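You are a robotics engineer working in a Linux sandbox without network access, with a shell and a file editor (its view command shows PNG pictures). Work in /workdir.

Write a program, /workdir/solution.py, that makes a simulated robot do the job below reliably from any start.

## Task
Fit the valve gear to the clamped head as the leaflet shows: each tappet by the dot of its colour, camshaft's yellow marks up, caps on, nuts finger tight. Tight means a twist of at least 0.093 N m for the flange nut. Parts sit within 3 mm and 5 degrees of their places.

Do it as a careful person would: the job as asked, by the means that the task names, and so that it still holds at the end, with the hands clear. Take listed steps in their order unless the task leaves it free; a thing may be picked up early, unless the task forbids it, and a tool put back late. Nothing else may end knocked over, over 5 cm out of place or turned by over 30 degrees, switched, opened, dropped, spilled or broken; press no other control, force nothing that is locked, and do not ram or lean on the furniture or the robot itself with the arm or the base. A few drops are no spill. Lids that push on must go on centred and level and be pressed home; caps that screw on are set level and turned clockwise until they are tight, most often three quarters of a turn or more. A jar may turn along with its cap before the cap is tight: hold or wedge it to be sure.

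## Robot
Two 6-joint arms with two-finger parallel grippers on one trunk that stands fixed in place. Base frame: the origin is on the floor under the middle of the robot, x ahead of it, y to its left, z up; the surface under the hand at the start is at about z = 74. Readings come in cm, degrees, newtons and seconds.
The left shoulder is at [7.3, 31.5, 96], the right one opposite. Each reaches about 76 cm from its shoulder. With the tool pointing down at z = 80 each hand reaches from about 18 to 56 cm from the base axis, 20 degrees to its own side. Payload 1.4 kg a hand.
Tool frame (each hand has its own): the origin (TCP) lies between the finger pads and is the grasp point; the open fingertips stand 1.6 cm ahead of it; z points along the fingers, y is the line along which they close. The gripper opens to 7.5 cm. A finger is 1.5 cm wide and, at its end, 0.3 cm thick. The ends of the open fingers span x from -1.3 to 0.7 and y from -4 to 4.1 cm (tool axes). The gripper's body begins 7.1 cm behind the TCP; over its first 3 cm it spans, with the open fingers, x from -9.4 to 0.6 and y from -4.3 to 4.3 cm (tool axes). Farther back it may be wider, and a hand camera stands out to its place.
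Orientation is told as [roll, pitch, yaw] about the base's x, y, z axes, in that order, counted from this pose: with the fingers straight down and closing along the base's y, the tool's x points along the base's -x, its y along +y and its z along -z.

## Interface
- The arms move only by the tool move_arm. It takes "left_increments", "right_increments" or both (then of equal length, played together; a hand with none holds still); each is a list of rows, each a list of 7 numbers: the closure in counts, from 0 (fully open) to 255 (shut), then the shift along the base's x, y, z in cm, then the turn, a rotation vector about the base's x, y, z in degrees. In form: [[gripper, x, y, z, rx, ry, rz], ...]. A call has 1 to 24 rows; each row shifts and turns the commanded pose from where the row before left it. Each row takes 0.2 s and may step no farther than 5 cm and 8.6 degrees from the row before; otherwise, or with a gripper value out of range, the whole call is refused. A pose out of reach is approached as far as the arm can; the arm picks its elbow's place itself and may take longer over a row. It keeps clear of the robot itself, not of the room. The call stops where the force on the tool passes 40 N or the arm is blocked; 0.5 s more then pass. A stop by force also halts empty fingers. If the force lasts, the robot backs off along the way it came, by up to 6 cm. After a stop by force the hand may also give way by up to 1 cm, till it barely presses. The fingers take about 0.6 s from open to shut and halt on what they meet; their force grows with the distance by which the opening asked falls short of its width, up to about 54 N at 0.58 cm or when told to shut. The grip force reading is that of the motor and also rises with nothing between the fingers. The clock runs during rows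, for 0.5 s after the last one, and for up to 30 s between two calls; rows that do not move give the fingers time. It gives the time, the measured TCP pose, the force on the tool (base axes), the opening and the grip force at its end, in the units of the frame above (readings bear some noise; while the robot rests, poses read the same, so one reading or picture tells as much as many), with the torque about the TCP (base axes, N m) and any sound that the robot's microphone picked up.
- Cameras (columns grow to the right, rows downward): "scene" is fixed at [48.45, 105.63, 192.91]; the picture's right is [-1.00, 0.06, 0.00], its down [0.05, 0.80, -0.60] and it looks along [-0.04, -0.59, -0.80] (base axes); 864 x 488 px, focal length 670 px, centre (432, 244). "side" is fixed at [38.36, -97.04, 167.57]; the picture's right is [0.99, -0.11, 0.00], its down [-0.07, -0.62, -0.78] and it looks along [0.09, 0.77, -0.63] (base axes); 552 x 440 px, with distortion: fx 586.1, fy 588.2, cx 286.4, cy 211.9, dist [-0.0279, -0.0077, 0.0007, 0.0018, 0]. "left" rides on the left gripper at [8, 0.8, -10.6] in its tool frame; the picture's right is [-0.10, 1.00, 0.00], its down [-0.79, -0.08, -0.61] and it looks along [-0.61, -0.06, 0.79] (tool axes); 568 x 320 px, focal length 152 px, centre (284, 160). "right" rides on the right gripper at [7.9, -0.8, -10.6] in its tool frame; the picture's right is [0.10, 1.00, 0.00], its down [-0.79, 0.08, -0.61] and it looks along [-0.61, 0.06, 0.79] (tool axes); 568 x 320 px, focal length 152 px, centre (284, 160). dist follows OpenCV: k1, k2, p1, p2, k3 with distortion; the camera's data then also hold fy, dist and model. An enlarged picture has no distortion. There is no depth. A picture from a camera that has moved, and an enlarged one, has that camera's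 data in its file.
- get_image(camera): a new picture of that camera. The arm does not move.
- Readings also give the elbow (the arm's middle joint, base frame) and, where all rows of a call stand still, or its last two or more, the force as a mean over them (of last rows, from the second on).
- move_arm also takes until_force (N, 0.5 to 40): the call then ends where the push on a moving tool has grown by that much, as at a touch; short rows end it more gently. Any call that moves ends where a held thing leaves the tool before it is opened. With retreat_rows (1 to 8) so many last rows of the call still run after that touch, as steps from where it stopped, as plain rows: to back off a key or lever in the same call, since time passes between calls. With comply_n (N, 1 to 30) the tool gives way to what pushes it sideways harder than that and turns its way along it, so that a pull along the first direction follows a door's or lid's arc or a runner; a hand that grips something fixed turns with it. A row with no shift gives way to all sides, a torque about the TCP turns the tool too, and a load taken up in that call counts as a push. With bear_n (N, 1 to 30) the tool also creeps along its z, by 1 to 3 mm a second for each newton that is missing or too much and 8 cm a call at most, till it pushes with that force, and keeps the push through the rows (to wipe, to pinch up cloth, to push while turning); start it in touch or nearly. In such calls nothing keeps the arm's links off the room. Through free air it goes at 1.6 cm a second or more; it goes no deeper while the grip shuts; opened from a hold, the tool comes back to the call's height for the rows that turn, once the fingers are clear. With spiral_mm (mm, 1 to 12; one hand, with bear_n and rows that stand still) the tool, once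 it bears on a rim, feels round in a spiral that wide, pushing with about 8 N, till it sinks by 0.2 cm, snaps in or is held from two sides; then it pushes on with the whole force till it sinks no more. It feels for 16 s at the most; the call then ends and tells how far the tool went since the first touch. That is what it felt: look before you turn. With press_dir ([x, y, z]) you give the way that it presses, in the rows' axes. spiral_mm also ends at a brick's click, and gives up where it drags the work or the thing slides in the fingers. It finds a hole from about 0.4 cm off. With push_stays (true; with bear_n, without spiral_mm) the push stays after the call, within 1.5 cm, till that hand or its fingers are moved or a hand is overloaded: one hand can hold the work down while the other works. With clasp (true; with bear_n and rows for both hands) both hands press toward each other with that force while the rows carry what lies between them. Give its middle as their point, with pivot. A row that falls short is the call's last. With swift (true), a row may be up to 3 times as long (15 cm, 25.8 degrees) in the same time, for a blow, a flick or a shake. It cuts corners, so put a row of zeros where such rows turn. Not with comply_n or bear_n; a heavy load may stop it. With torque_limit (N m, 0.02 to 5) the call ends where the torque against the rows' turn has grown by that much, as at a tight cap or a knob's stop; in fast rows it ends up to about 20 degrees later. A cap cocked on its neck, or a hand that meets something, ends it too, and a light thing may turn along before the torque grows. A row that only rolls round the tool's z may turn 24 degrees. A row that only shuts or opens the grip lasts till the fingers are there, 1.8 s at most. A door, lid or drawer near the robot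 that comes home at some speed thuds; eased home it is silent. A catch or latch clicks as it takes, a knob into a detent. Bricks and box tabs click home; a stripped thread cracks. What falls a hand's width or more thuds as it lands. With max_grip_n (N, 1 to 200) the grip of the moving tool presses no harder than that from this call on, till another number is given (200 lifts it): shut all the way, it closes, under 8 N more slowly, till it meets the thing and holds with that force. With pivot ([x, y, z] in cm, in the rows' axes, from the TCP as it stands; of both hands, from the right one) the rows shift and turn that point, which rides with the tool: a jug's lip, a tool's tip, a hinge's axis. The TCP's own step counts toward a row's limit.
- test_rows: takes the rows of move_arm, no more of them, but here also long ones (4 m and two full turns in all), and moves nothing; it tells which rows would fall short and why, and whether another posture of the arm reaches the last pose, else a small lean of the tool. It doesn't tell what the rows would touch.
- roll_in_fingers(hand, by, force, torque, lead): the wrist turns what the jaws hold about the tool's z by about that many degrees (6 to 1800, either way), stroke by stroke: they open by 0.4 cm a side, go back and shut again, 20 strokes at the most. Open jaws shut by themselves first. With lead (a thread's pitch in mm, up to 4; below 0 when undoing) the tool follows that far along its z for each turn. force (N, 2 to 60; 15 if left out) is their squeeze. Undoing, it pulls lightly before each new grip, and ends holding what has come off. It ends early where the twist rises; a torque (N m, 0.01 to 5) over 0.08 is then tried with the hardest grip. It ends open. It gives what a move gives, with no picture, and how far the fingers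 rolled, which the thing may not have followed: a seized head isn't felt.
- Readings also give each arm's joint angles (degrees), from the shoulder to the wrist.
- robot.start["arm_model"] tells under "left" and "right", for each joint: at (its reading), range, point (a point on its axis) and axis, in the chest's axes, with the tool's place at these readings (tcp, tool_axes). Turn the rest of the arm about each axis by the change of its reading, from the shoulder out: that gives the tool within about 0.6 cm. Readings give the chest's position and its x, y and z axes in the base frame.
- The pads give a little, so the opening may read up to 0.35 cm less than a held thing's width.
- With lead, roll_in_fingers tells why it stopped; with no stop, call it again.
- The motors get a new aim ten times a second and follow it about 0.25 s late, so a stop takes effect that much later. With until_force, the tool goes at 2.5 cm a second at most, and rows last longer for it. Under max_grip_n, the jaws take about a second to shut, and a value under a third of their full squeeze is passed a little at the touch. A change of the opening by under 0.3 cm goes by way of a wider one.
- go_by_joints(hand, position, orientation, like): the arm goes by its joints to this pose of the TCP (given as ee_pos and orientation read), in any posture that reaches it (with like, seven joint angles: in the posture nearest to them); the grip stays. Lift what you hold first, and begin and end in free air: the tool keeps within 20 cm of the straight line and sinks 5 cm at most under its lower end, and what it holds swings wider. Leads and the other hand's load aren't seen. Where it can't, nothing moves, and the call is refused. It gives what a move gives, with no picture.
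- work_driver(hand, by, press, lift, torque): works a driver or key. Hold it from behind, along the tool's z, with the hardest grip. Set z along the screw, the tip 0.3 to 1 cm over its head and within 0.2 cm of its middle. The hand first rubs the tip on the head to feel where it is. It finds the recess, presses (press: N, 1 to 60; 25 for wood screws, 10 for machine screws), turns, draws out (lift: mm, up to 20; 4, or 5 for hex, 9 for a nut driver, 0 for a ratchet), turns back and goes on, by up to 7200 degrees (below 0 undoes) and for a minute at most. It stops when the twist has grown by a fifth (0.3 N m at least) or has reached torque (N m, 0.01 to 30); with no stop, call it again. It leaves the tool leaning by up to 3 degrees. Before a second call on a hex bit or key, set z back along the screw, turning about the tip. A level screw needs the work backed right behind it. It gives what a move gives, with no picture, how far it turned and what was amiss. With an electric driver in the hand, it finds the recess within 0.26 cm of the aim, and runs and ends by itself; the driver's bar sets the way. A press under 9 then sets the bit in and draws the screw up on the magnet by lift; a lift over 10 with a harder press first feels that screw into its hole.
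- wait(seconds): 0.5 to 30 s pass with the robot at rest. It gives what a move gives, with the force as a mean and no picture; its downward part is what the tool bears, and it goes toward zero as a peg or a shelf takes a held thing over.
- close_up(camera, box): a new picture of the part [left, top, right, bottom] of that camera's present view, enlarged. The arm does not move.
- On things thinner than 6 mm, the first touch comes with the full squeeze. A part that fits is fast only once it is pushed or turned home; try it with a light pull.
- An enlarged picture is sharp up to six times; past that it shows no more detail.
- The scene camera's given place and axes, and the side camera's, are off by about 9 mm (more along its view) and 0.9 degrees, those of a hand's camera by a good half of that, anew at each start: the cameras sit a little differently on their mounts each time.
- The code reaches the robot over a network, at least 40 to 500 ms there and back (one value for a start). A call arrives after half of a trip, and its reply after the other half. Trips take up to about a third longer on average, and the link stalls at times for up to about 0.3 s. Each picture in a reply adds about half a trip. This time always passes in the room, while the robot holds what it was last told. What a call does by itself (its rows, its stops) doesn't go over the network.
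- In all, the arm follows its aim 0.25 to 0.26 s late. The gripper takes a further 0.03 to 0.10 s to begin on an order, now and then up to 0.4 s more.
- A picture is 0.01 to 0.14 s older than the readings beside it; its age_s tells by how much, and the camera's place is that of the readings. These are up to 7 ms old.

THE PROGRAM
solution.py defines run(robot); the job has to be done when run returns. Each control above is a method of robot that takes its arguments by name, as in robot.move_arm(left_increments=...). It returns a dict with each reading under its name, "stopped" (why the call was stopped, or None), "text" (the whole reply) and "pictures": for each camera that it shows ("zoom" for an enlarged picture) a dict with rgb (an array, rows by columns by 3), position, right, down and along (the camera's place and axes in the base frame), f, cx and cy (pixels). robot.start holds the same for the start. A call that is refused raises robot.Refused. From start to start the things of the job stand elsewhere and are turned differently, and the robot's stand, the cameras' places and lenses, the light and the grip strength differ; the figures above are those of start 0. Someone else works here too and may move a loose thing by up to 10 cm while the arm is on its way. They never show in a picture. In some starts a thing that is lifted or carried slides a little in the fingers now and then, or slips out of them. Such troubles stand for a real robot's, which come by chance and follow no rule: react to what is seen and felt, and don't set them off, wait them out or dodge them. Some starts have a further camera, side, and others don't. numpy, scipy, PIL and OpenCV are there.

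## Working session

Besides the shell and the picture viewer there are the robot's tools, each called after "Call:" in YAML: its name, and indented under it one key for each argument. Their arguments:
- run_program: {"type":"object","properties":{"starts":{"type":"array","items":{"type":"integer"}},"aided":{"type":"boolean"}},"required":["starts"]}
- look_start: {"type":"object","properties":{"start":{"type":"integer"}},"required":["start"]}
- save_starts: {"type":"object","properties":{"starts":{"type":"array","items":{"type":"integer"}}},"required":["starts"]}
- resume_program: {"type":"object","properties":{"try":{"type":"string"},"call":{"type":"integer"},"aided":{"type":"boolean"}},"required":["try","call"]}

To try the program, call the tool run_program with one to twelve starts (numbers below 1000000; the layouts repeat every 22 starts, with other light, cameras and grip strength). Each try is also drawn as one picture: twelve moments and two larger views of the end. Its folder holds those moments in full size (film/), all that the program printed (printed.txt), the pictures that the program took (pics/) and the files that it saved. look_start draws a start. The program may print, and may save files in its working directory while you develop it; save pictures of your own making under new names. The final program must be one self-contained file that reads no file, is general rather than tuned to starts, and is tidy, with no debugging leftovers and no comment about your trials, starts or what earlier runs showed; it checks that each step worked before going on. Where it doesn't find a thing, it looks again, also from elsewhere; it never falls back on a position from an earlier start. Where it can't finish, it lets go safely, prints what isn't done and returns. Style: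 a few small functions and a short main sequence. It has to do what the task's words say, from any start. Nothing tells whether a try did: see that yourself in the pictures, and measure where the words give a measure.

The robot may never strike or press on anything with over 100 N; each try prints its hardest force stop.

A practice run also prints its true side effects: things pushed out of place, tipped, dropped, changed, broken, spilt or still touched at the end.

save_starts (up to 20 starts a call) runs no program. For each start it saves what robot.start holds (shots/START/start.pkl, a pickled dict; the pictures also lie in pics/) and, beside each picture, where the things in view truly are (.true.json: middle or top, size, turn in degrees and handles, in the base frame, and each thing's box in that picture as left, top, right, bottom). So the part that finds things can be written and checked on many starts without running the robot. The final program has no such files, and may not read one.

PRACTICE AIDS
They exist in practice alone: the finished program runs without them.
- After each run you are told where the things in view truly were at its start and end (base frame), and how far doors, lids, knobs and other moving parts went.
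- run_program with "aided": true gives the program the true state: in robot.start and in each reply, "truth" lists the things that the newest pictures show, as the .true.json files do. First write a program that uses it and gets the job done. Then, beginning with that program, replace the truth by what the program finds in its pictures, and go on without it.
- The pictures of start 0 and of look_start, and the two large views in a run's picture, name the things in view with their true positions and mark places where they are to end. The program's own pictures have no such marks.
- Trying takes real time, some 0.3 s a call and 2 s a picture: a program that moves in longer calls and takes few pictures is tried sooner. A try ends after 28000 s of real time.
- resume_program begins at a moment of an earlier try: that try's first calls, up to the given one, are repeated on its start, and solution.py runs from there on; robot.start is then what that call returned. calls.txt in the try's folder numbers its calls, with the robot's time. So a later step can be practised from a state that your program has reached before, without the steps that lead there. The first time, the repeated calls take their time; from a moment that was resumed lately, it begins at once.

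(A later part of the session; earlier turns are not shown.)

```bash
cd /workdir; cat src/c_shapes.py src/e_find.py
```

```text
# ---------------------------------------------------------------- shapes

class Shape:
    """Convex pieces, and lines drawn on them as (points, the way they face). Points are spread along all edges."""

    def __init__(self, pieces, lines=(), spacing=0.2):
        hulls = [ConvexHull(piece) for piece in pieces]
        self.pieces = [(hull.points[hull.vertices], np.unique(hull.equations.round(4), axis=0)) for hull in hulls]
        edges = [(a, b, facing, facing) for line, facing in lines for a, b in zip(line, line[1:])]
        for hull in hulls:
            for i, k in np.argwhere(hull.neighbors > np.arange(hull.nsimplex)[:, None]):
                faces = hull.equations[[i, hull.neighbors[i, k]], :3]
                if faces[0] @ faces[1] < 0.9999:
                    edges.append((*hull.points[np.delete(hull.simplices[i], k)], *faces))
        edges = np.array(edges, float)
        counts = np.maximum(np.round(norm(edges[:, 1] - edges[:, 0], axis=1) / spacing), 1).astype(int)
        edges = np.repeat(edges, counts, axis=0)
        self.steps = (edges[:, 1] - edges[:, 0]) / np.repeat(counts, counts)[:, None]
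        self.points = edges[:, 0] + self.steps * np.concatenate([np.arange(n) + 0.5 for n in counts])[:, None]
        self.faces = edges[:, 2:]
        bends = angle_between(edges[:, 2], edges[:, 3])
        self.sharp = (bends > 25) | (bends < 0.1)

    def box(self, frame, margin):
        """The corners of a box round the shape at this frame."""
        return carry(frame, block(*np.c_[self.points.min(0) - margin, self.points.max(0) + margin]))

    def hides(self, frame, eye, points, swell):
        """Which points lie behind this shape, grown by swell, as seen from the eye."""
        eye, points = carry(inv(frame), eye), carry(inv(frame), points)
        hidden = np.zeros(len(points), bool)
        for _, planes in self.pieces:
            slopes = (points - eye) @ planes[:, :3].T + 1e-9
            crossings = (swell - eye @ planes[:, :3].T - planes[:, 3]) / slopes
            enters = np.where(slopes < 0, crossings, 0).max(1)
            hidden |= enters < np.where(slopes > 0, crossings, 1).min(1, initial=1)
        return hidden


def block(xs, ys, zs):
    return combinations(xs, ys, zs)


def ring(radius, centre=(0, 0, 0), sides=40):
    """A level polygon round a circle, with its first corner repeated at the end."""
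    angles = np.linspace(0, 2 * np.pi, sides + 1)
    return np.c_[np.cos(angles), np.sin(angles), 0 * angles] * radius / np.cos(np.pi / sides) + centre


def lathed(*profile, centre=(0, 0), sides=40):
    """An upright round piece from pairs of radius and height."""
    return np.vstack([ring(radius, (*centre, z), sides)[1:] for radius, z in profile])


def along_y(piece):
    return piece @ turn(-90 * X).T


FINGER_PROFILE = np.array([(1.6, -0.75, 0.29), (-1.1, -3.4, 0.76), (-2.4, -4.8, 1.3), (-3.5, -6.8, 1.76),
                           (-4.6, -9.4, 2.8), (-7.0, -9.4, 2.8)])  # z, back edge, thickness
TIP, FINGER_FRONT = 1.6, 0.6
FINGERTIP = block((FINGER_PROFILE[0, 1], FINGER_FRONT), [0], [TIP])
PALM = block((-9.4, 0.6), (-4.5, 4.5), (-6, -10))


@lru_cache
def hand_shape(opening):
    rungs = [block((back, FINGER_FRONT), (opening / 2, opening / 2 + thickness), [z])
             for z, back, thickness in FINGER_PROFILE]
    pieces = [np.vstack(rungs[a:b]) * (1, side, 1) for a, b in ((0, 2), (1, 4), (3, 6)) for side in (-1, 1)]
    return Shape(pieces + [PALM], spacing=9)


def finger_outline(opening):
    """The edges of the fingers that the hand's camera sees against the background."""
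    lines = [[(FINGER_FRONT, thickness, z) for z, _, thickness in FINGER_PROFILE[[0, 1, 3]]]]
    lines += [[(FINGER_FRONT, 0.03, TIP), (FINGER_FRONT, 0.17, TIP)]]
    lines += [[(-1.1, 0.01, 1.24), (-3.4, 0.1, -1.64)]] * (opening > 3.5)
    return Shape([], [((line + Y * opening / 2) * (1, side, 1), X - Z) for line in lines for side in (-1, 1)])


TAPPET = Shape([lathed((1.5, 0), (1.55, 0.05), (1.55, 0.84), (1.5, 0.9)),
                lathed((1.5, 0.9), (1.55, 1.15), (1.55, 2.55), (1.5, 2.6))])
CAP = Shape([block((-3.8, 3.8), (-0.9, 0.9), (0, 2))], [(ring(0.45, (x, 0, 2), 16), Z) for x in (-STUD_X, STUD_X)])
NUT = Shape([lathed((0.85, 0), (0.85, 0.18), sides=24), lathed((0.65, 0.2), (0.65, 1.34), sides=6)],
            [(ring(0.425, 1.34 * Z, 16), Z)], spacing=0.15)

LOBES = [along_y(np.vstack([lathed((1.58, y - 0.65), (1.58, y + 0.65), sides=24),
                            lathed((0.95, y - 0.65), (0.95, y + 0.65), centre=(0, -1.33), sides=16)])) @ turn(nose * Y).T
         for y, nose in zip(BORES, (135, -135, -45, -135, 135, 45, -45, 45))]
YELLOW_MARKS = [block((-0.45, 0.45), (-23.2, -21.45), [1.1]), block((-0.4, 0.4), (20.9, 21.85), [2.1])]
CAMSHAFT = Shape(LOBES + [along_y(lathed(*profile, sides=24)) for profile in (
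    ((1.19, -21.3), (1.19, 20.45)), ((1.69, 18.03), (1.69, 18.28), (1.4, 18.5)), ((1.6, 20.45), (2.08, 20.9), (2.08, 21.85)))]
    + [block((-0.55, 0.55), (-23.35, -21.3), (-1.1, 1.1))], [(mark[[0, 1, 3, 2, 0]], Z) for mark in YELLOW_MARKS], spacing=0.4)
REST_MIDDLE, REST_PLATE, ON_REST = -17 * X, 0.5, 3.95
REST = Shape([block((-2.9, 2.9), (-12, 12), (0, REST_PLATE))]
             + [block((-2.4, 2.4), np.array([8.6, 10]) * end, (0, 4.6)) for end in (-1, 1)]
             + [block((-2.5, 2.5), np.array([10, 11.7]) * end, (0, 1.1)) for end in (-1, 1)], spacing=9)
SHEET = block((0, 0.4), (-20.7, 20.7), (0, 30)) @ turn(30 * Y).T + 0.4 * Z
LEAFLET = Shape([SHEET], spacing=1)
LEAFLET_STAND = Shape([SHEET, block((0, 19.7), (-20.7, 20.7), (0, 0.4)),
                       np.vstack([block((0, 19), (-14.5, 14.5), [0]), block([13], (-14.5, 14.5), [22])])], spacing=99)
TRUNK = Shape([block((-8, 17), (-44, 44), (80, 87))] + [lathed((5.5, 87), (5.5, 101), centre=shoulder[:2], sides=8)
                                                        for shoulder in SHOULDERS.values()], spacing=99)

POSTS = [block(xs, (-0.9, 0.9), (DECK - BEARING, 0)) for xs in ((-3.8, -1.2), (1.2, 3.8))]
SADDLE = block((-1.2, 1.2), (-0.9, 0.9), (DECK - BEARING, -1.2))
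STUDS, STUD_ENDS = ([lathed((0.4, low), (0.4, STUD_TOP - BEARING - 0.1), (0.3, STUD_TOP - BEARING), centre=(x, 0), sides=12)
                     for x in (-STUD_X, STUD_X)] for low in (0, 2))
PEDESTAL, CAPPED = Shape(POSTS + STUDS), Shape([CAP.pieces[0][0]] + STUD_ENDS)
HEAD = Shape([block((-7.3, 7.3), (-21, 21), (0, DECK)), block((-7.9, 7.9), (-19, 19), (0, DECK - 1)),
              block((-2.3, 2.3), (-23, -21), (4, DECK + 4.1))]
             + [block((x - 1.2, x + 1.2), (-23.6, 23.6), (0, 1.6)) for x in (-4.8, 4.8)]
             + [block((x - 0.45, x + 0.45), (-20, 20), (DECK, DECK + 0.5)) for x in (-6.6, 6.6)]
             + [piece + (0, y, BEARING) for y in PEDESTALS for piece in POSTS + [SADDLE] + STUDS], spacing=9)


# ---------------------------------------------------------------- fitting a shape to a picture

def edges_seen(view, shape, frame):
    """The shape's edges as the view shows them: points, the ways across them, and their lengths in the picture."""
    rays = unit(shape.points - carry(inv(frame), view.eye))
    front = (rays[:, None] * shape.faces).sum(-1) < 0
    seen = np.flatnonzero(np.where(shape.sharp, front.any(1), front[:, 0] != front[:, 1]))
    points = carry(frame, shape.points[seen])
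    shown = view.shows(points) & ~shape.hides(frame, view.eye, points, -0.02)
    across = np.cross(rays[seen], shape.steps[seen])[shown] @ frame[:3, :3].T
    return points[shown], unit(across), norm(across, axis=1)


def strength(change):
    """How much a change of colour looks like an edge, from 0 to 1."""
    squared = (change ** 2).sum(-1)
    return squared / (squared + 0.12 ** 2)


def search_shape(sights, frame, steps, cell, pivot):
    """The step about the pivot that lays the shape best on the pictures' edges. A sight is a view and a shape."""
    scores = np.zeros(len(steps))
    for view, shape in sights:
        points, across, lengths = (part[::2] for part in edges_seen(view, shape, frame))
        if len(points):
            image = view.softened(0.5 * cell, points)
            moves = pivot @ frame_of(steps) @ inv(pivot)
            inner, outer = (view.colours(view.project(carry(moves, points + way * cell * across)), image)
                            for way in (-0.7, 0.7))
            scores = scores + np.sqrt(norm(inner - outer, axis=-1)) @ lengths
    return steps[np.argmax(scores)]


def edges_near(view, shape, frame, offsets):
    """For each edge point that the view shows, how strong an edge lies at each of these offsets across it."""
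    points, across, lengths = edges_seen(view, shape, frame)
    if not len(points):
        return points, across, lengths, np.zeros((0, len(offsets)))
    image = view.softened(offsets[1] - offsets[0], points)
    width = max(offsets[1] - offsets[0], view.pixel_at(points)) * 1.5
    inner, outer = (view.colours(view.project(points[:, None] + across[:, None] * (offsets + way)[:, None]), image)
                    for way in (-width, width))
    found = strength(inner - outer)
    crests = (found > np.roll(found, 1, 1)) & (found >= np.roll(found, -1, 1))
    crests[:, [0, -1]] = False
    return points, across, lengths, found * crests


def fit_shape(sights, guess, slack, pivot=None, steps=None, cell=0.12):
    """Fits a shape to pictures. slack tells how far it may shift and turn in the pivot's axes; steps are tried first.

    Returns its frame and the share of its edges that the pictures bear out.
    """
    pivot = guess if pivot is None else pivot
    step = np.zeros(6) if steps is None else search_shape(sights, guess, steps, cell, pivot)
    stiffness = 1 / np.maximum(slack, 1e-4) ** 2
    finest = max(0.02, 0.7 * min(view.pixel_at(guess[:3, 3]) for view, _ in sights))
    for blur in np.geomspace(max(cell, finest), finest, 4):
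        anchor, offsets = pivot @ frame_of(step), np.linspace(-3.5, 3.5, 41) * blur
        points, across, lengths, found = map(np.concatenate, zip(
            *(edges_near(view, shape, anchor @ inv(pivot) @ guess, offsets) for view, shape in sights)))
        if len(points) < 8:
            return guess, 0.0
        across = across @ anchor[:3, :3]
        effects = np.c_[across, np.radians(np.cross(carry(inv(anchor), points), across))]
        change = np.zeros(6)
        for _ in range(8):
            votes = found * np.exp(-0.5 * ((offsets - (effects @ change)[:, None]) / blur) ** 2)
            votes *= (lengths / (votes.sum(1) + 0.15) / blur ** 2)[:, None]
            change = np.linalg.solve(effects.T * votes.sum(1) @ effects + np.diag(stiffness),
                                     effects.T @ votes @ offsets - stiffness * step)
        step = step_of(frame_of(step) @ frame_of(change))
    borne_out = (found * (np.abs(offsets - (effects @ change)[:, None]) < 2 * blur)).max(1)
    return pivot @ frame_of(step) @ inv(pivot) @ guess, borne_out @ lengths / lengths.sum()


# ---------------------------------------------------------------- kinds of parts

def holds_at(low, tilts=np.arange(-20, 51, 5.0)):
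    """Tool frames that bite on the z axis with the fingertips at the height low, tilted about the way they close."""
    frames = turned(-np.outer(tilts, Y)) @ DOWN @ pose(-BITE)
    return raised(frames, low - carry(frames, FINGERTIP)[..., 2].min(1))


def yaws(angles):
    return turned(np.outer(angles, Z))


def shaft_holds(y, rolls, tilts):
    """Holds across the camshaft at this place along it, from either end."""
    return np.vstack([pose(y * Y, turn(roll * Y) @ turn(end * Z)) @ holds_at(-0.75, tilts)
                      for roll in rolls for end in (-90, 90)])


class Kind:
    """What the job needs to know about one kind of part.

    It looks the same after each of its turns. It can be fitted in its firm holds; the others only serve to bring it
    to a better place. mouth is its height over its seat where it begins to go in, let_go where it may be let go.
    """

    def __init__(self, name, count, shape, width, period, firm, mouth, let_go, others=(), weight=0.0):
        self.name, self.count, self.shape, self.weight = name, count, shape, weight
        self.width, self.span, self.height = width, width + 1.4, shape.points[:, 2].max()
        self.period, self.turns = period, yaws(np.arange(0, 360, period))
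        self.holds, self.firm = np.vstack([*firm, *others]), sum(map(len, firm))
        self.mouth, self.let_go = mouth, let_go


BLACK, SILVER = (Kind(colour + " tappet", 4, TAPPET, 3.1, 10, [holds_at(1.4)], mouth=1.7, let_go=0.6)
                 for colour in ("black", "silver"))
CAPS = Kind("cap", 3, CAP, 1.8, 180, [pose(x * X) @ holds_at(0.8) for x in spread(2.6, 1.3)], mouth=2.95, let_go=1.4)
NUTS = Kind("nut", 6, NUT, 1.3, 60, [holds_at(0.55)], mouth=0.95, let_go=0)
SHAFT = Kind("camshaft", 1, CAMSHAFT, 3.2, 360,
             [shaft_holds(y, -np.sign(y) * np.array([21, 29, 37]), spread(20, 10) + 5) for y in (2.7, -2.6)],
             mouth=2.4, let_go=0, others=[shaft_holds(0.3, range(0, 360, 15), (12, 24))], weight=12.8)
KINDS = (BLACK, SILVER, SHAFT, CAPS, NUTS)


# ---------------------------------------------------------------- finding things

def find_head(views):
    """The head's place in the base frame, by the two green strips on its deck, or None."""
    xs, ys = np.arange(20, 80, 0.5), np.arange(-60, 60, 0.5)
    across, along = np.meshgrid(spread(4, 0.5), spread(21, 0.5), indexing="ij")
    strips = ((np.abs(across) < 0.9) & (np.abs(along) > 1.2) & (np.abs(along) < 18)).astype(np.float32)
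    found = []
    for view in views:
        green = (greenness(view.plan(xs, ys, BENCH_IN_BASE + DECK)) > 0.18).astype(np.float32)
        at, score = peak(cv2.filter2D(green, -1, (strips - strips.mean()) / strips.sum()))
        if score > 0.15:
            found.append((xs[0] + 0.5 * at[0] - DOTS[0, 0], ys[0] + 0.5 * at[1], BENCH_IN_BASE))
    return np.median(found, axis=0) if found else None


def find_leaflet(views):
    """The frame of the leaflet, which stands behind the head."""
    guess = pose(18 * X)
    steps = combinations(spread(10, 1), spread(16, 1), [0], [0], [0], spread(24, 3))
    sights = [(view, LEAFLET) for view in views]
    frame = guess @ frame_of(search_shape(sights, guess, steps, 1.0, guess))
    return fit_shape(sights, frame, [2, 2, 0, 0, 0, 4], cell=1.0)[0]


def dot_shades(view):
    """How bright each dot is against the green strip beside it; not a number where the view doesn't show both."""
    beside = DOTS + np.outer(np.tile((1.3, -1.3), 4), Y)
    dots, strips = view.colours(view.project(np.array([DOTS, beside])))
    return np.where(view.shows(DOTS + 0.15 * Z) & (greenness(strips) > 0.15), dots[:, 1] / strips[:, 1], np.nan)


def outline(view, things, swell=0.0):
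    """Which pixels show any of these shapes with their frames, grown by swell."""
    mask = np.zeros(view.rgb.shape[:2], np.uint8)
    for shape, frame in things:
        for corners, _ in shape.pieces:
            corners = carry(frame, corners)
            hull = cv2.convexHull(np.clip(view.project(corners), -9999, 9999).astype(np.int32))
            cv2.fillConvexPoly(mask, hull, 1)
            cv2.polylines(mask, [hull], True, 1, int(min(2 * swell / view.pixel_at(corners), 60)) + 1)
    return mask > 0


def bench_and_brass(view):
    """Which pixels have the bench's blue, and which the yellow of the nuts and the camshaft's marks."""
    red, _, blue = cv2.split(cv2.GaussianBlur(view.rgb, (0, 0), 1.2))
    blueness = (blue - red) / (blue + red + 30)
    bench = np.median(blueness[blueness >= min(max(0.06, 0.7 * np.percentile(blueness, 85)), blueness.max())])
    return blueness > 0.6 * bench, blueness < bench - 0.37


def tappet_kind(view, frame):
    """A tappet's top may glare and its side mirrors the bench, so its darkest and brightest spots are taken together."""
    own = view.rgb[outline(view, [(TAPPET, frame)]) & ~outline(view, view.screens, 0.2), 1]
    if not len(own):
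        return None
    shade = np.sqrt(np.percentile(own, (10, 90)).prod()) / np.median(view.rgb[bench_and_brass(view)[0], 1])
    return BLACK if shade < 0.58 else SILVER


def identify(view, blob, kinds, blobs, covered):
    """The kind and frame of the part that shows as this blob, one of the blobs that a mask holds, or None."""
    lengthwise = np.linalg.eigh(np.cov(view.at_height(blob, 1.7)[:, :2].T))[1][:, 1]
    best, least = None, 0.55
    for kind in kinds:
        guess = pose(view.at_height(blob.mean(0), 0.7 * kind.height) * (1, 1, 0),
                     turn(np.degrees(np.arctan2(*lengthwise[::-1])) * Z))
        reach, swivel = 0.6 * kind.height, 24 * (kind.shape is not TAPPET)
        steps = combinations(*[spread(reach, reach / 6)] * 2, [0], [0], [0], spread(swivel, 6))
        frame, match = fit_shape([(view, kind.shape)], guess, [1, 1, 0, 0, 0, swivel], steps=steps, cell=reach / 6)
        points = carry(frame, kind.shape.points)
        if match > least and view.holds(view.project(points), 0).mean() > 0.9 and view.shows(points).mean() > 0.5:
            inside, near, around = (outline(view, [(kind.shape, frame)], swell) for swell in (0, 0.25, 0.8))
            around &= ~near & ~covered
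            if blobs[inside].mean() > 0.25 and blobs[around].sum() < 0.3 * around.sum():
                best, least = (kind is SILVER and tappet_kind(view, frame) or kind, frame), match
    return best


def spot_parts(view):
    """The kinds and frames of the small parts that stand on the bench and aren't among the view's screens."""
    (bench, brass), covered = bench_and_brass(view), outline(view, view.screens, 0.4)
    for kinds, blobs in (([NUTS], brass), ([SILVER, CAPS], ~bench & ~brass & ~covered)):
        blobs = cv2.morphologyEx(blobs.astype(np.uint8), cv2.MORPH_OPEN, np.ones((3, 3)))
        _, labels, boxes, middles = cv2.connectedComponentsWithStats(blobs)
        for label, place in enumerate(view.at_height(middles, 1.0)):
            pixel = view.pixel_at(place)
            clear = label and pixel < 0.16 and angle_between(view.eye - place, Z) < 62 and (np.abs(place[:2]) < (34, 66)).all()
            if clear and 0.3 < boxes[label, 4] * (pixel / kinds[0].height) ** 2 < 6:
                found = identify(view, np.argwhere(labels == label)[:, ::-1], kinds, blobs, covered)
                if found:
                    yield found


def yellow_marks(view, frame):
    """For each mark that a camshaft at this frame would show to the view, whether it is yellow there."""
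    marks = carry(frame, np.mean(YELLOW_MARKS, axis=1) + 0.1 * Z)
    shown = view.shows(marks) & ~CAMSHAFT.hides(frame, view.eye, marks, 0) & (angle_between(view.eye - marks, frame[:3, 2]) < 65)
    brass = cv2.dilate(bench_and_brass(view)[1].astype(np.uint8), np.ones((5, 5)))
    return (view.colours(view.project(marks)[None], brass)[0] > 0)[shown]


def row_of_lobes(view, axes):
    """Of these frames, shifted along their y, the one at which the picture is dark like the row of lobes."""
    ys = spread(32, 0.25)
    lobes = (np.abs(spread(17.5, 0.25)[:, None] - BORES).min(1) < 0.65).astype(np.float32)
    shades = np.where(outline(view, view.screens), np.log(120), view.shades[0][..., 0])
    rows = sum(view.colours(view.project(carry(axes, block([x], ys, [0.5]))), shades) for x in (-0.5, 0.5))
    scores = cv2.filter2D(rows, -1, (lobes.mean() - lobes)[None]) * (np.abs(ys) < 15)
    best, along = np.unravel_index(scores.argmax(), scores.shape)
    return axes[best] @ pose(ys[along] * Y)


def find_camshaft(view):
    """The camshaft's frame, on its rest or in front of the head, or None."""
    steps = combinations(spread(0.9, 0.3), spread(0.9, 0.3), [0], [0], [0], spread(2, 1))
    on_bench = frame_of(combinations(spread(10, 0.5) - 19, [0], [2], [0], [0], spread(30, 1.5)))
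    for axis in (pose(REST_MIDDLE + ON_REST * Z), row_of_lobes(view, on_bench)):
        if view.shows(carry(axis, block([0], (-22, -20, 20, 22), [1]))).all():
            fits = [fit_shape([(view, CAMSHAFT)], axis @ turned(end * Z) @ turned(roll * Y), [1, 1, 0.3, 1, 15, 2], axis, steps, 0.3)
                    for end in (0, 180) for roll in range(0, 360, 45)]
            scores = [match + (np.where(yellow_marks(view, frame), 0.04, -0.1).sum() if match > 0.55 else 0) for frame, match in fits]
            if max(scores) > 0.72:
                return fits[np.argmax(scores)][0]
    return None
```

```bash
cd /workdir; cat src/f_plan.py trace_job.py mk.py
```

```text
# ---------------------------------------------------------------- room for the hand

ROOM_ENOUGH, BARRED = 2.5, 1000
ARCHES = [np.zeros(6)] + [size * np.array([0, -1, elbow, wrist, 0, 0])
                          for size in (8, 16, 28) for elbow, wrist in ((0, 0), (0.9, 0.1), (0.4, 0.6))]


@lru_cache
def hand_points(opening):
    """Points spread over the fingers, the palm, the wrist and the camera, in the tool frame."""
    points = [combinations(np.linspace(-9.4, 0.6, 6), np.linspace(-4.5, 4.5, 5), (-6, -10)),
              combinations((7.3, 8.9, 10.5), (-2.3, 0, 2.3), (-10.7, -13.9)), combinations((2.5, 5), (-1, 1), [-12]),
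              lathed((4.5, -14), (4.5, -19), (4.5, -24), centre=(-CRANK, 0), sides=8)]
    for z in (1.6, 1.1, 0.6, 0, -0.6, -1.2, -1.8, -2.4, -3.1, -3.8, -4.6):
        back, thickness = (np.interp(-z, -FINGER_PROFILE[:, 0], FINGER_PROFILE[:, i]) for i in (1, 2))
        ys = np.array([-thickness, 0, 0, thickness]) + np.array([-1, -1, 1, 1]) * opening / 2
        points.append(combinations(np.linspace(back, FINGER_FRONT, min(int(-back / 0.7) + 3, 8)), ys, [z]))
    return np.vstack(points)


def room_around(points, obstacles):
    """How far each set of points is from the nearest obstacle. Nothing is reached from below."""
    flat = points.reshape(-1, 3)
    room = np.minimum(4 * flat[:, 2], ROOM_ENOUGH)
    for shape, frame in obstacles:
        boxes = [carry(frame, corners) for corners, _ in shape.pieces]
        about = np.flatnonzero(within_reach_of(np.vstack(boxes), flat))
        for corners, (_, planes) in zip(boxes, shape.pieces):
            near, planes = about[within_reach_of(corners, flat[about])], planes @ inv(frame)
            planes = planes[planes[:, 2] > -0.1]
            beside = np.maximum(corners.min(0) - flat[near], flat[near] - corners.max(0))[:, :2].max(1)
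            room[near] = np.minimum(room[near], np.maximum((flat[near] @ planes[:, :3].T + planes[:, 3]).max(1), beside))
    return room.reshape(points.shape[:-1]).min(-1)


def within_reach_of(corners, points):
    low, high = corners.min(0) - ROOM_ENOUGH, corners.max(0) + ROOM_ENOUGH
    x, y, z = points.T
    return (x > low[0]) & (x < high[0]) & (y > low[1]) & (y < high[1]) & (z < high[2])


def joint_margin(joints):
    return np.minimum(joints - JOINT_RANGE[0], JOINT_RANGE[1] - joints).min(-1)


def strain(arm, tools, opening, rise, obstacles, watched):
    """How awkward each tool frame is for the arm to come down to from rise above it; BARRED or more where it can't.

    It counts against a frame if the head hides the watched point from the hand's camera.
    """
    flat = tools.reshape(-1, 4, 4)
    costs, lean = np.full(len(flat), np.inf), angle_between(flat[:, :3, 2], -Z)
    near = np.flatnonzero((lean < 62) & (joint_margin(joints_for(inv(arm.stand @ frame_of(arm.errors[0])) @ flat)) > -10))
    for some in np.array_split(near, len(near) // 200 + 1) if len(near) else ():
        margin = joint_margin(arm.joints_at(np.stack([flat[some], raised(flat[some], rise)]))).min(0)
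        room = room_around(carry(flat[some], hand_points(opening)), obstacles)
        eyes = (flat[some] @ arm.mount)[:, :3, 3]
        blind = HEAD.hides(np.eye(4), eyes, np.broadcast_to(watched, eyes.shape), 0)
        cost = np.exp(-margin / 12) * 1.5 + 0.25 / np.maximum(room, 0.1) + (lean[some] / 45) ** 2 + 3 * blind
        lack = np.maximum(0.1 - room, 0) + np.maximum(-margin, 0) / 10
        costs[some] = np.where(lack > 0, BARRED * (1 + lack), cost)
    return costs.reshape(tools.shape[:-2])


def vantages(arm, target, swing, height):
    """Tool frames, the most upright first, from which the hand's camera sees the target in front of the fingers."""
    x, y, _ = target - arm.stand[:3, 3]
    tools = turned((np.degrees(np.arctan2(y, x)) + swing) * Z) @ holds_at(0, (5, 10, 0, 15, 20, 25, 30, -10, 35, 40, -20))
    tools[:, :3, 3] = 0
    eyes, rays = (tools @ arm.mount)[:, :3, 3], tools[:, :3, :3] @ unit(Z - 0.25 * X)
    tools[:, :3, 3] = target - eyes - rays * (target[2] - height - eyes[:, 2:]) / rays[:, 2:]
    return tools[joint_margin(arm.joints_at(tools)) > 4]


def route_to(arm, goal, points, obstacles):
    """Joint readings that lead up, across and down to the goal and keep these points of the tool clear. Or None."""
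    ends = np.array([arm.tool, goal])
    end_rooms = room_around(carry(ends, points), obstacles)

    def clear(joints, wanted):
        """Whether the way through these readings has the wanted room. Near its ends it needs less."""
        if joint_margin(joints[1:]).min() < min(joint_margin(joints[0]), 0) - 2:
            return False
        tools = arm.tools_at(joints)
        away = norm(tools[:, None, :3, 3] - ends[:, :3, 3], axis=-1)
        need = (end_rooms - 0.4 * np.abs(end_rooms) - 0.02 + 0.12 * np.maximum(away - 8, 0)).min(1)
        return (room_around(carry(tools, points), obstacles) > np.minimum(need, wanted)).all()

    def legs_from(tool, wanted):
        inward = unit((arm.stand[:3, 3] - tool[:3, 3]) * (1, 1, 0))
        yield arm.joints_at(tool[None])
        for height in (3, 6, 10, 16):
            rises = np.linspace(0, height, height // 2 + 2)[:, None]
            for back, nod in ((0, 0), (0, 2), (0.4, 0), (0.4, 2), (1, 0), (-0.5, 1)):
                nods = turn(nod * np.maximum(rises - 2, 0) * np.cross(Z, inward))
                leg = arm.joints_at(pose(tool[:3, 3] + rises * (Z + back * inward), nods @ tool[:3, :3]))
                if clear(leg, wanted):
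                    yield leg
                    break

    for wanted in (ROOM_ENOUGH - 0.3, 1.0):
        ways = product(legs_from(ends[0], wanted), legs_from(goal, wanted), ARCHES)
        for up, down, arch in sorted(ways, key=lambda way: len(way[0]) + len(way[1]) + norm(way[2]) / 3):
            shares = np.linspace(0, 1, 4 * int((np.abs(up[-1] - down[-1]) + 2 * np.abs(arch)).max() / 8 + 1) + 1)[:, None]
            across = up[-1] + shares * (down[-1] - up[-1]) + np.sin(np.pi * shares) * arch
            if clear(across[::4], wanted) and clear(across, wanted):
                return np.vstack([up[1:], across[4::4], down[-2::-1] if len(down) > 1 else down[:0]])
    return None


"""Development only: runs the job with a log and annotated pictures."""
import sys,time,os,pickle,traceback,importlib.util,shutil
sys.path.insert(0,'/workdir')
import numpy as np,cv2
np.set_printoptions(precision=2,suppress=True,linewidth=220)
class Proxy:
    def __init__(s,robot,log): s._r=robot;s.n=0;s.start=robot.start;s.Refused=robot.Refused;s.last=robot.start;s.log=log
    def __getattr__(s,k):
        if k.startswith('_'): raise AttributeError(k)
        f=getattr(s._r,k)
        def g(**kw):
            s.n+=1
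            try: r=f(**kw)
            except s.Refused as e: s.log('!!REFUSED',k,e);raise
            if 'time' in r:
                s.last=r
                said=[l for l in r['text'].split('\n') if ':' not in l[:24] and 'joints allow' not in l or 'sound' in l or 'heard' in l]
                if said or r.get('stopped'): s.log('!!',r.get('stopped'),said)
            return r
        return g
def traced(robot,L,main=None,pictures=True):
    out=open('log.txt','w',buffering=1);t0=time.time();fits=[];os.makedirs('keep',exist_ok=True)
    def log(*a): print('%d %.0fs'%(R.n,R.last['time']),*a,file=out)
    R=Proxy(robot,log);L.log=log;L.print=lambda *a:(log('##',*a),print(R.n,*a))
    S=L.step_of;inv=np.linalg.inv
    f0=L.fit_shape
    def fit_shape(sights,guess,*a,**k):
        F,m=f0(sights,guess,*a,**k);fits.append((sights[0],guess,F,m));del fits[:-4];return F,m
    L.fit_shape=fit_shape
    def snap(tag,fit,raw=False):
        (v,shape),g,F,m=fit
        im=(255*(v.rgb/255)**.7).astype(np.uint8)
        for u in v.project(L.edges_seen(v,shape,F)[0]): cv2.circle(im,tuple(((u-.5)*16).astype(int).tolist()),14,(255,0,0),-1,16,4)
        if pictures: cv2.imwrite(f'keep/{R.n:04d}_{tag}.jpg',im[...,::-1],[1,80])
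        if raw or m<.6: pickle.dump(dict(rgb=v.rgb.astype(np.uint8),f=v.f,centre=v.centre,frame=v.frame,guess=g,fit=F,screens=[(names.get(id(s),s),fr) for s,fr in v.screens],shape=names.get(id(shape))),open(f'keep/{R.n:04d}_{tag}.pkl','wb'))
    names={id(getattr(L,n)):n for n in('TAPPET','CAP','NUT','CAMSHAFT','HEAD','REST','LEAFLET_STAND','PEDESTAL','CAPPED')}
    def wrap(owner,name,after,before=None):
        f=getattr(owner,name)
        def g(*a,**k):
            fits.clear();c=before(*a,**k) if before else None;r='RAISED'
            try: r=f(*a,**k);return r
            finally:
                try: after(r,c,*a,**k)
                except Exception: log('trace error',traceback.format_exc()[-300:])
        setattr(owner,name,g)
    def show(tag):
        if fits: snap(tag,max(fits,key=lambda f:f[3]))
        return ' '.join('%.2f'%f[3] for f in fits)
    wrap(L,'measure',lambda r,c,b,a,p,reach:log('  measure',r,S(inv(c)@p.frame),show('measure')),lambda b,a,p,reach:p.frame)
    B=L.pose(L.BITE)
    wrap(L,'refit',lambda r,c,b,a:log('  refit',r or '',S(inv(B)@a.held@inv(c)@B),show('refit'),'open',a.opening),lambda b,a:a.held.copy())
    wrap(L,'take_bearings',lambda r,c,b,a,s:log('  bearings',('landmark '+show('landmark')) if fits else 'deck' if len(a.sights)>c[1] else 'NONE',(a.tool-c[0])[:3,3]),lambda b,a,s:(a.tool,len(a.sights)))
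    wrap(L,'look_at_fit',lambda r,c,b,a,s,p:log('  seen',S(inv(s.frame)@fits[-1][2]),show('seen')))
    wrap(L,'press_home',lambda r,c,b,a,s,p:log('  felt',r if isinstance(r,str) else round(r,2)))
    wrap(L,'height_over',lambda r,c,a,f:log('  sunk',S(inv(f)@a.tool@a.held),'F',a.force))
    wrap(L.Arm,'glide',lambda r,c,a,T,*x:log('  glide',r or '',R.n-c,(a.tool-T)[:3,3]),lambda *a:R.n)
    wrap(L,'pick',lambda r,c,b,a,p,g,firm:log('  picked',r or '',a.opening),lambda b,a,p,g,firm:log(' PICK',a.side,p.kind.name,S(p.frame),'firm' if firm else 'loose','lean %.0f'%L.angle_between((p.frame@g)[:3,2],-L.Z),a.joints_at(p.frame@g).round()))
    wrap(L,'put_down',lambda r,c,b,a,f:log('  put',r or ''),lambda b,a,f:log(' PUT',S(f)))
    wrap(L,'fit',lambda r,c,b,a,s,arc,f:log('  fitted',r or ''),lambda b,a,s,arc,f:log(' FIT',arc,a.joints_at(f@inv(a.held)).round()))
    wrap(L,'let_go',lambda *a:None,lambda a,o:log('  let go at',S(a.tool@a.held),a.opening,R.last[a.side+'_wrist_torque']))
    wrap(L,'fill',lambda r,c,b,s:log('DONE' if r is True else 'FAILED',s.name,'real %.0f cpu %.0f'%(time.time()-t0,time.process_time())),lambda b,s:log('SEAT',s.name))
    wrap(L.Bench,'set_up',lambda r,c,b:log('set up',b.head,S(b.leaflet),r if isinstance(r,str) else [k.name[0] for k in r]))
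    wrap(L.Bench,'survey',lambda r,c,b,k:R.n>c and log('survey',[(p.kind.name[:3],*p.frame[:2,3].round(1).tolist()) for p in b.parts if not p.fitted],'missing',[k.name for k in b.missing()]),lambda b,k:R.n)
    try: (main or L.run)(R)
    finally: log('end real %.0f cpu %.0f'%(time.time()-t0,time.process_time()))
"""Development: writes solution.py as the sources plus the tracing wrapper. `mk.py final` leaves the wrapper out."""
import sys,dev
src=dev.load()
if sys.argv[1:]!=['final']:
    extra=open(sys.argv[1]).read() if sys.argv[1:] else 'main=None\n'
    src+='''

_job=run
'''+extra+'''
class _Globals:
    def __getattr__(s,k): return _job if k=='run' else globals()[k]
    def __setattr__(s,k,v): globals()[k]=v
def run(robot):
    import sys;sys.path.insert(0,'/workdir')
    import trace_job
    trace_job.traced(robot,_Globals(),main)
'''
open('solution.py','w').write(src)
```

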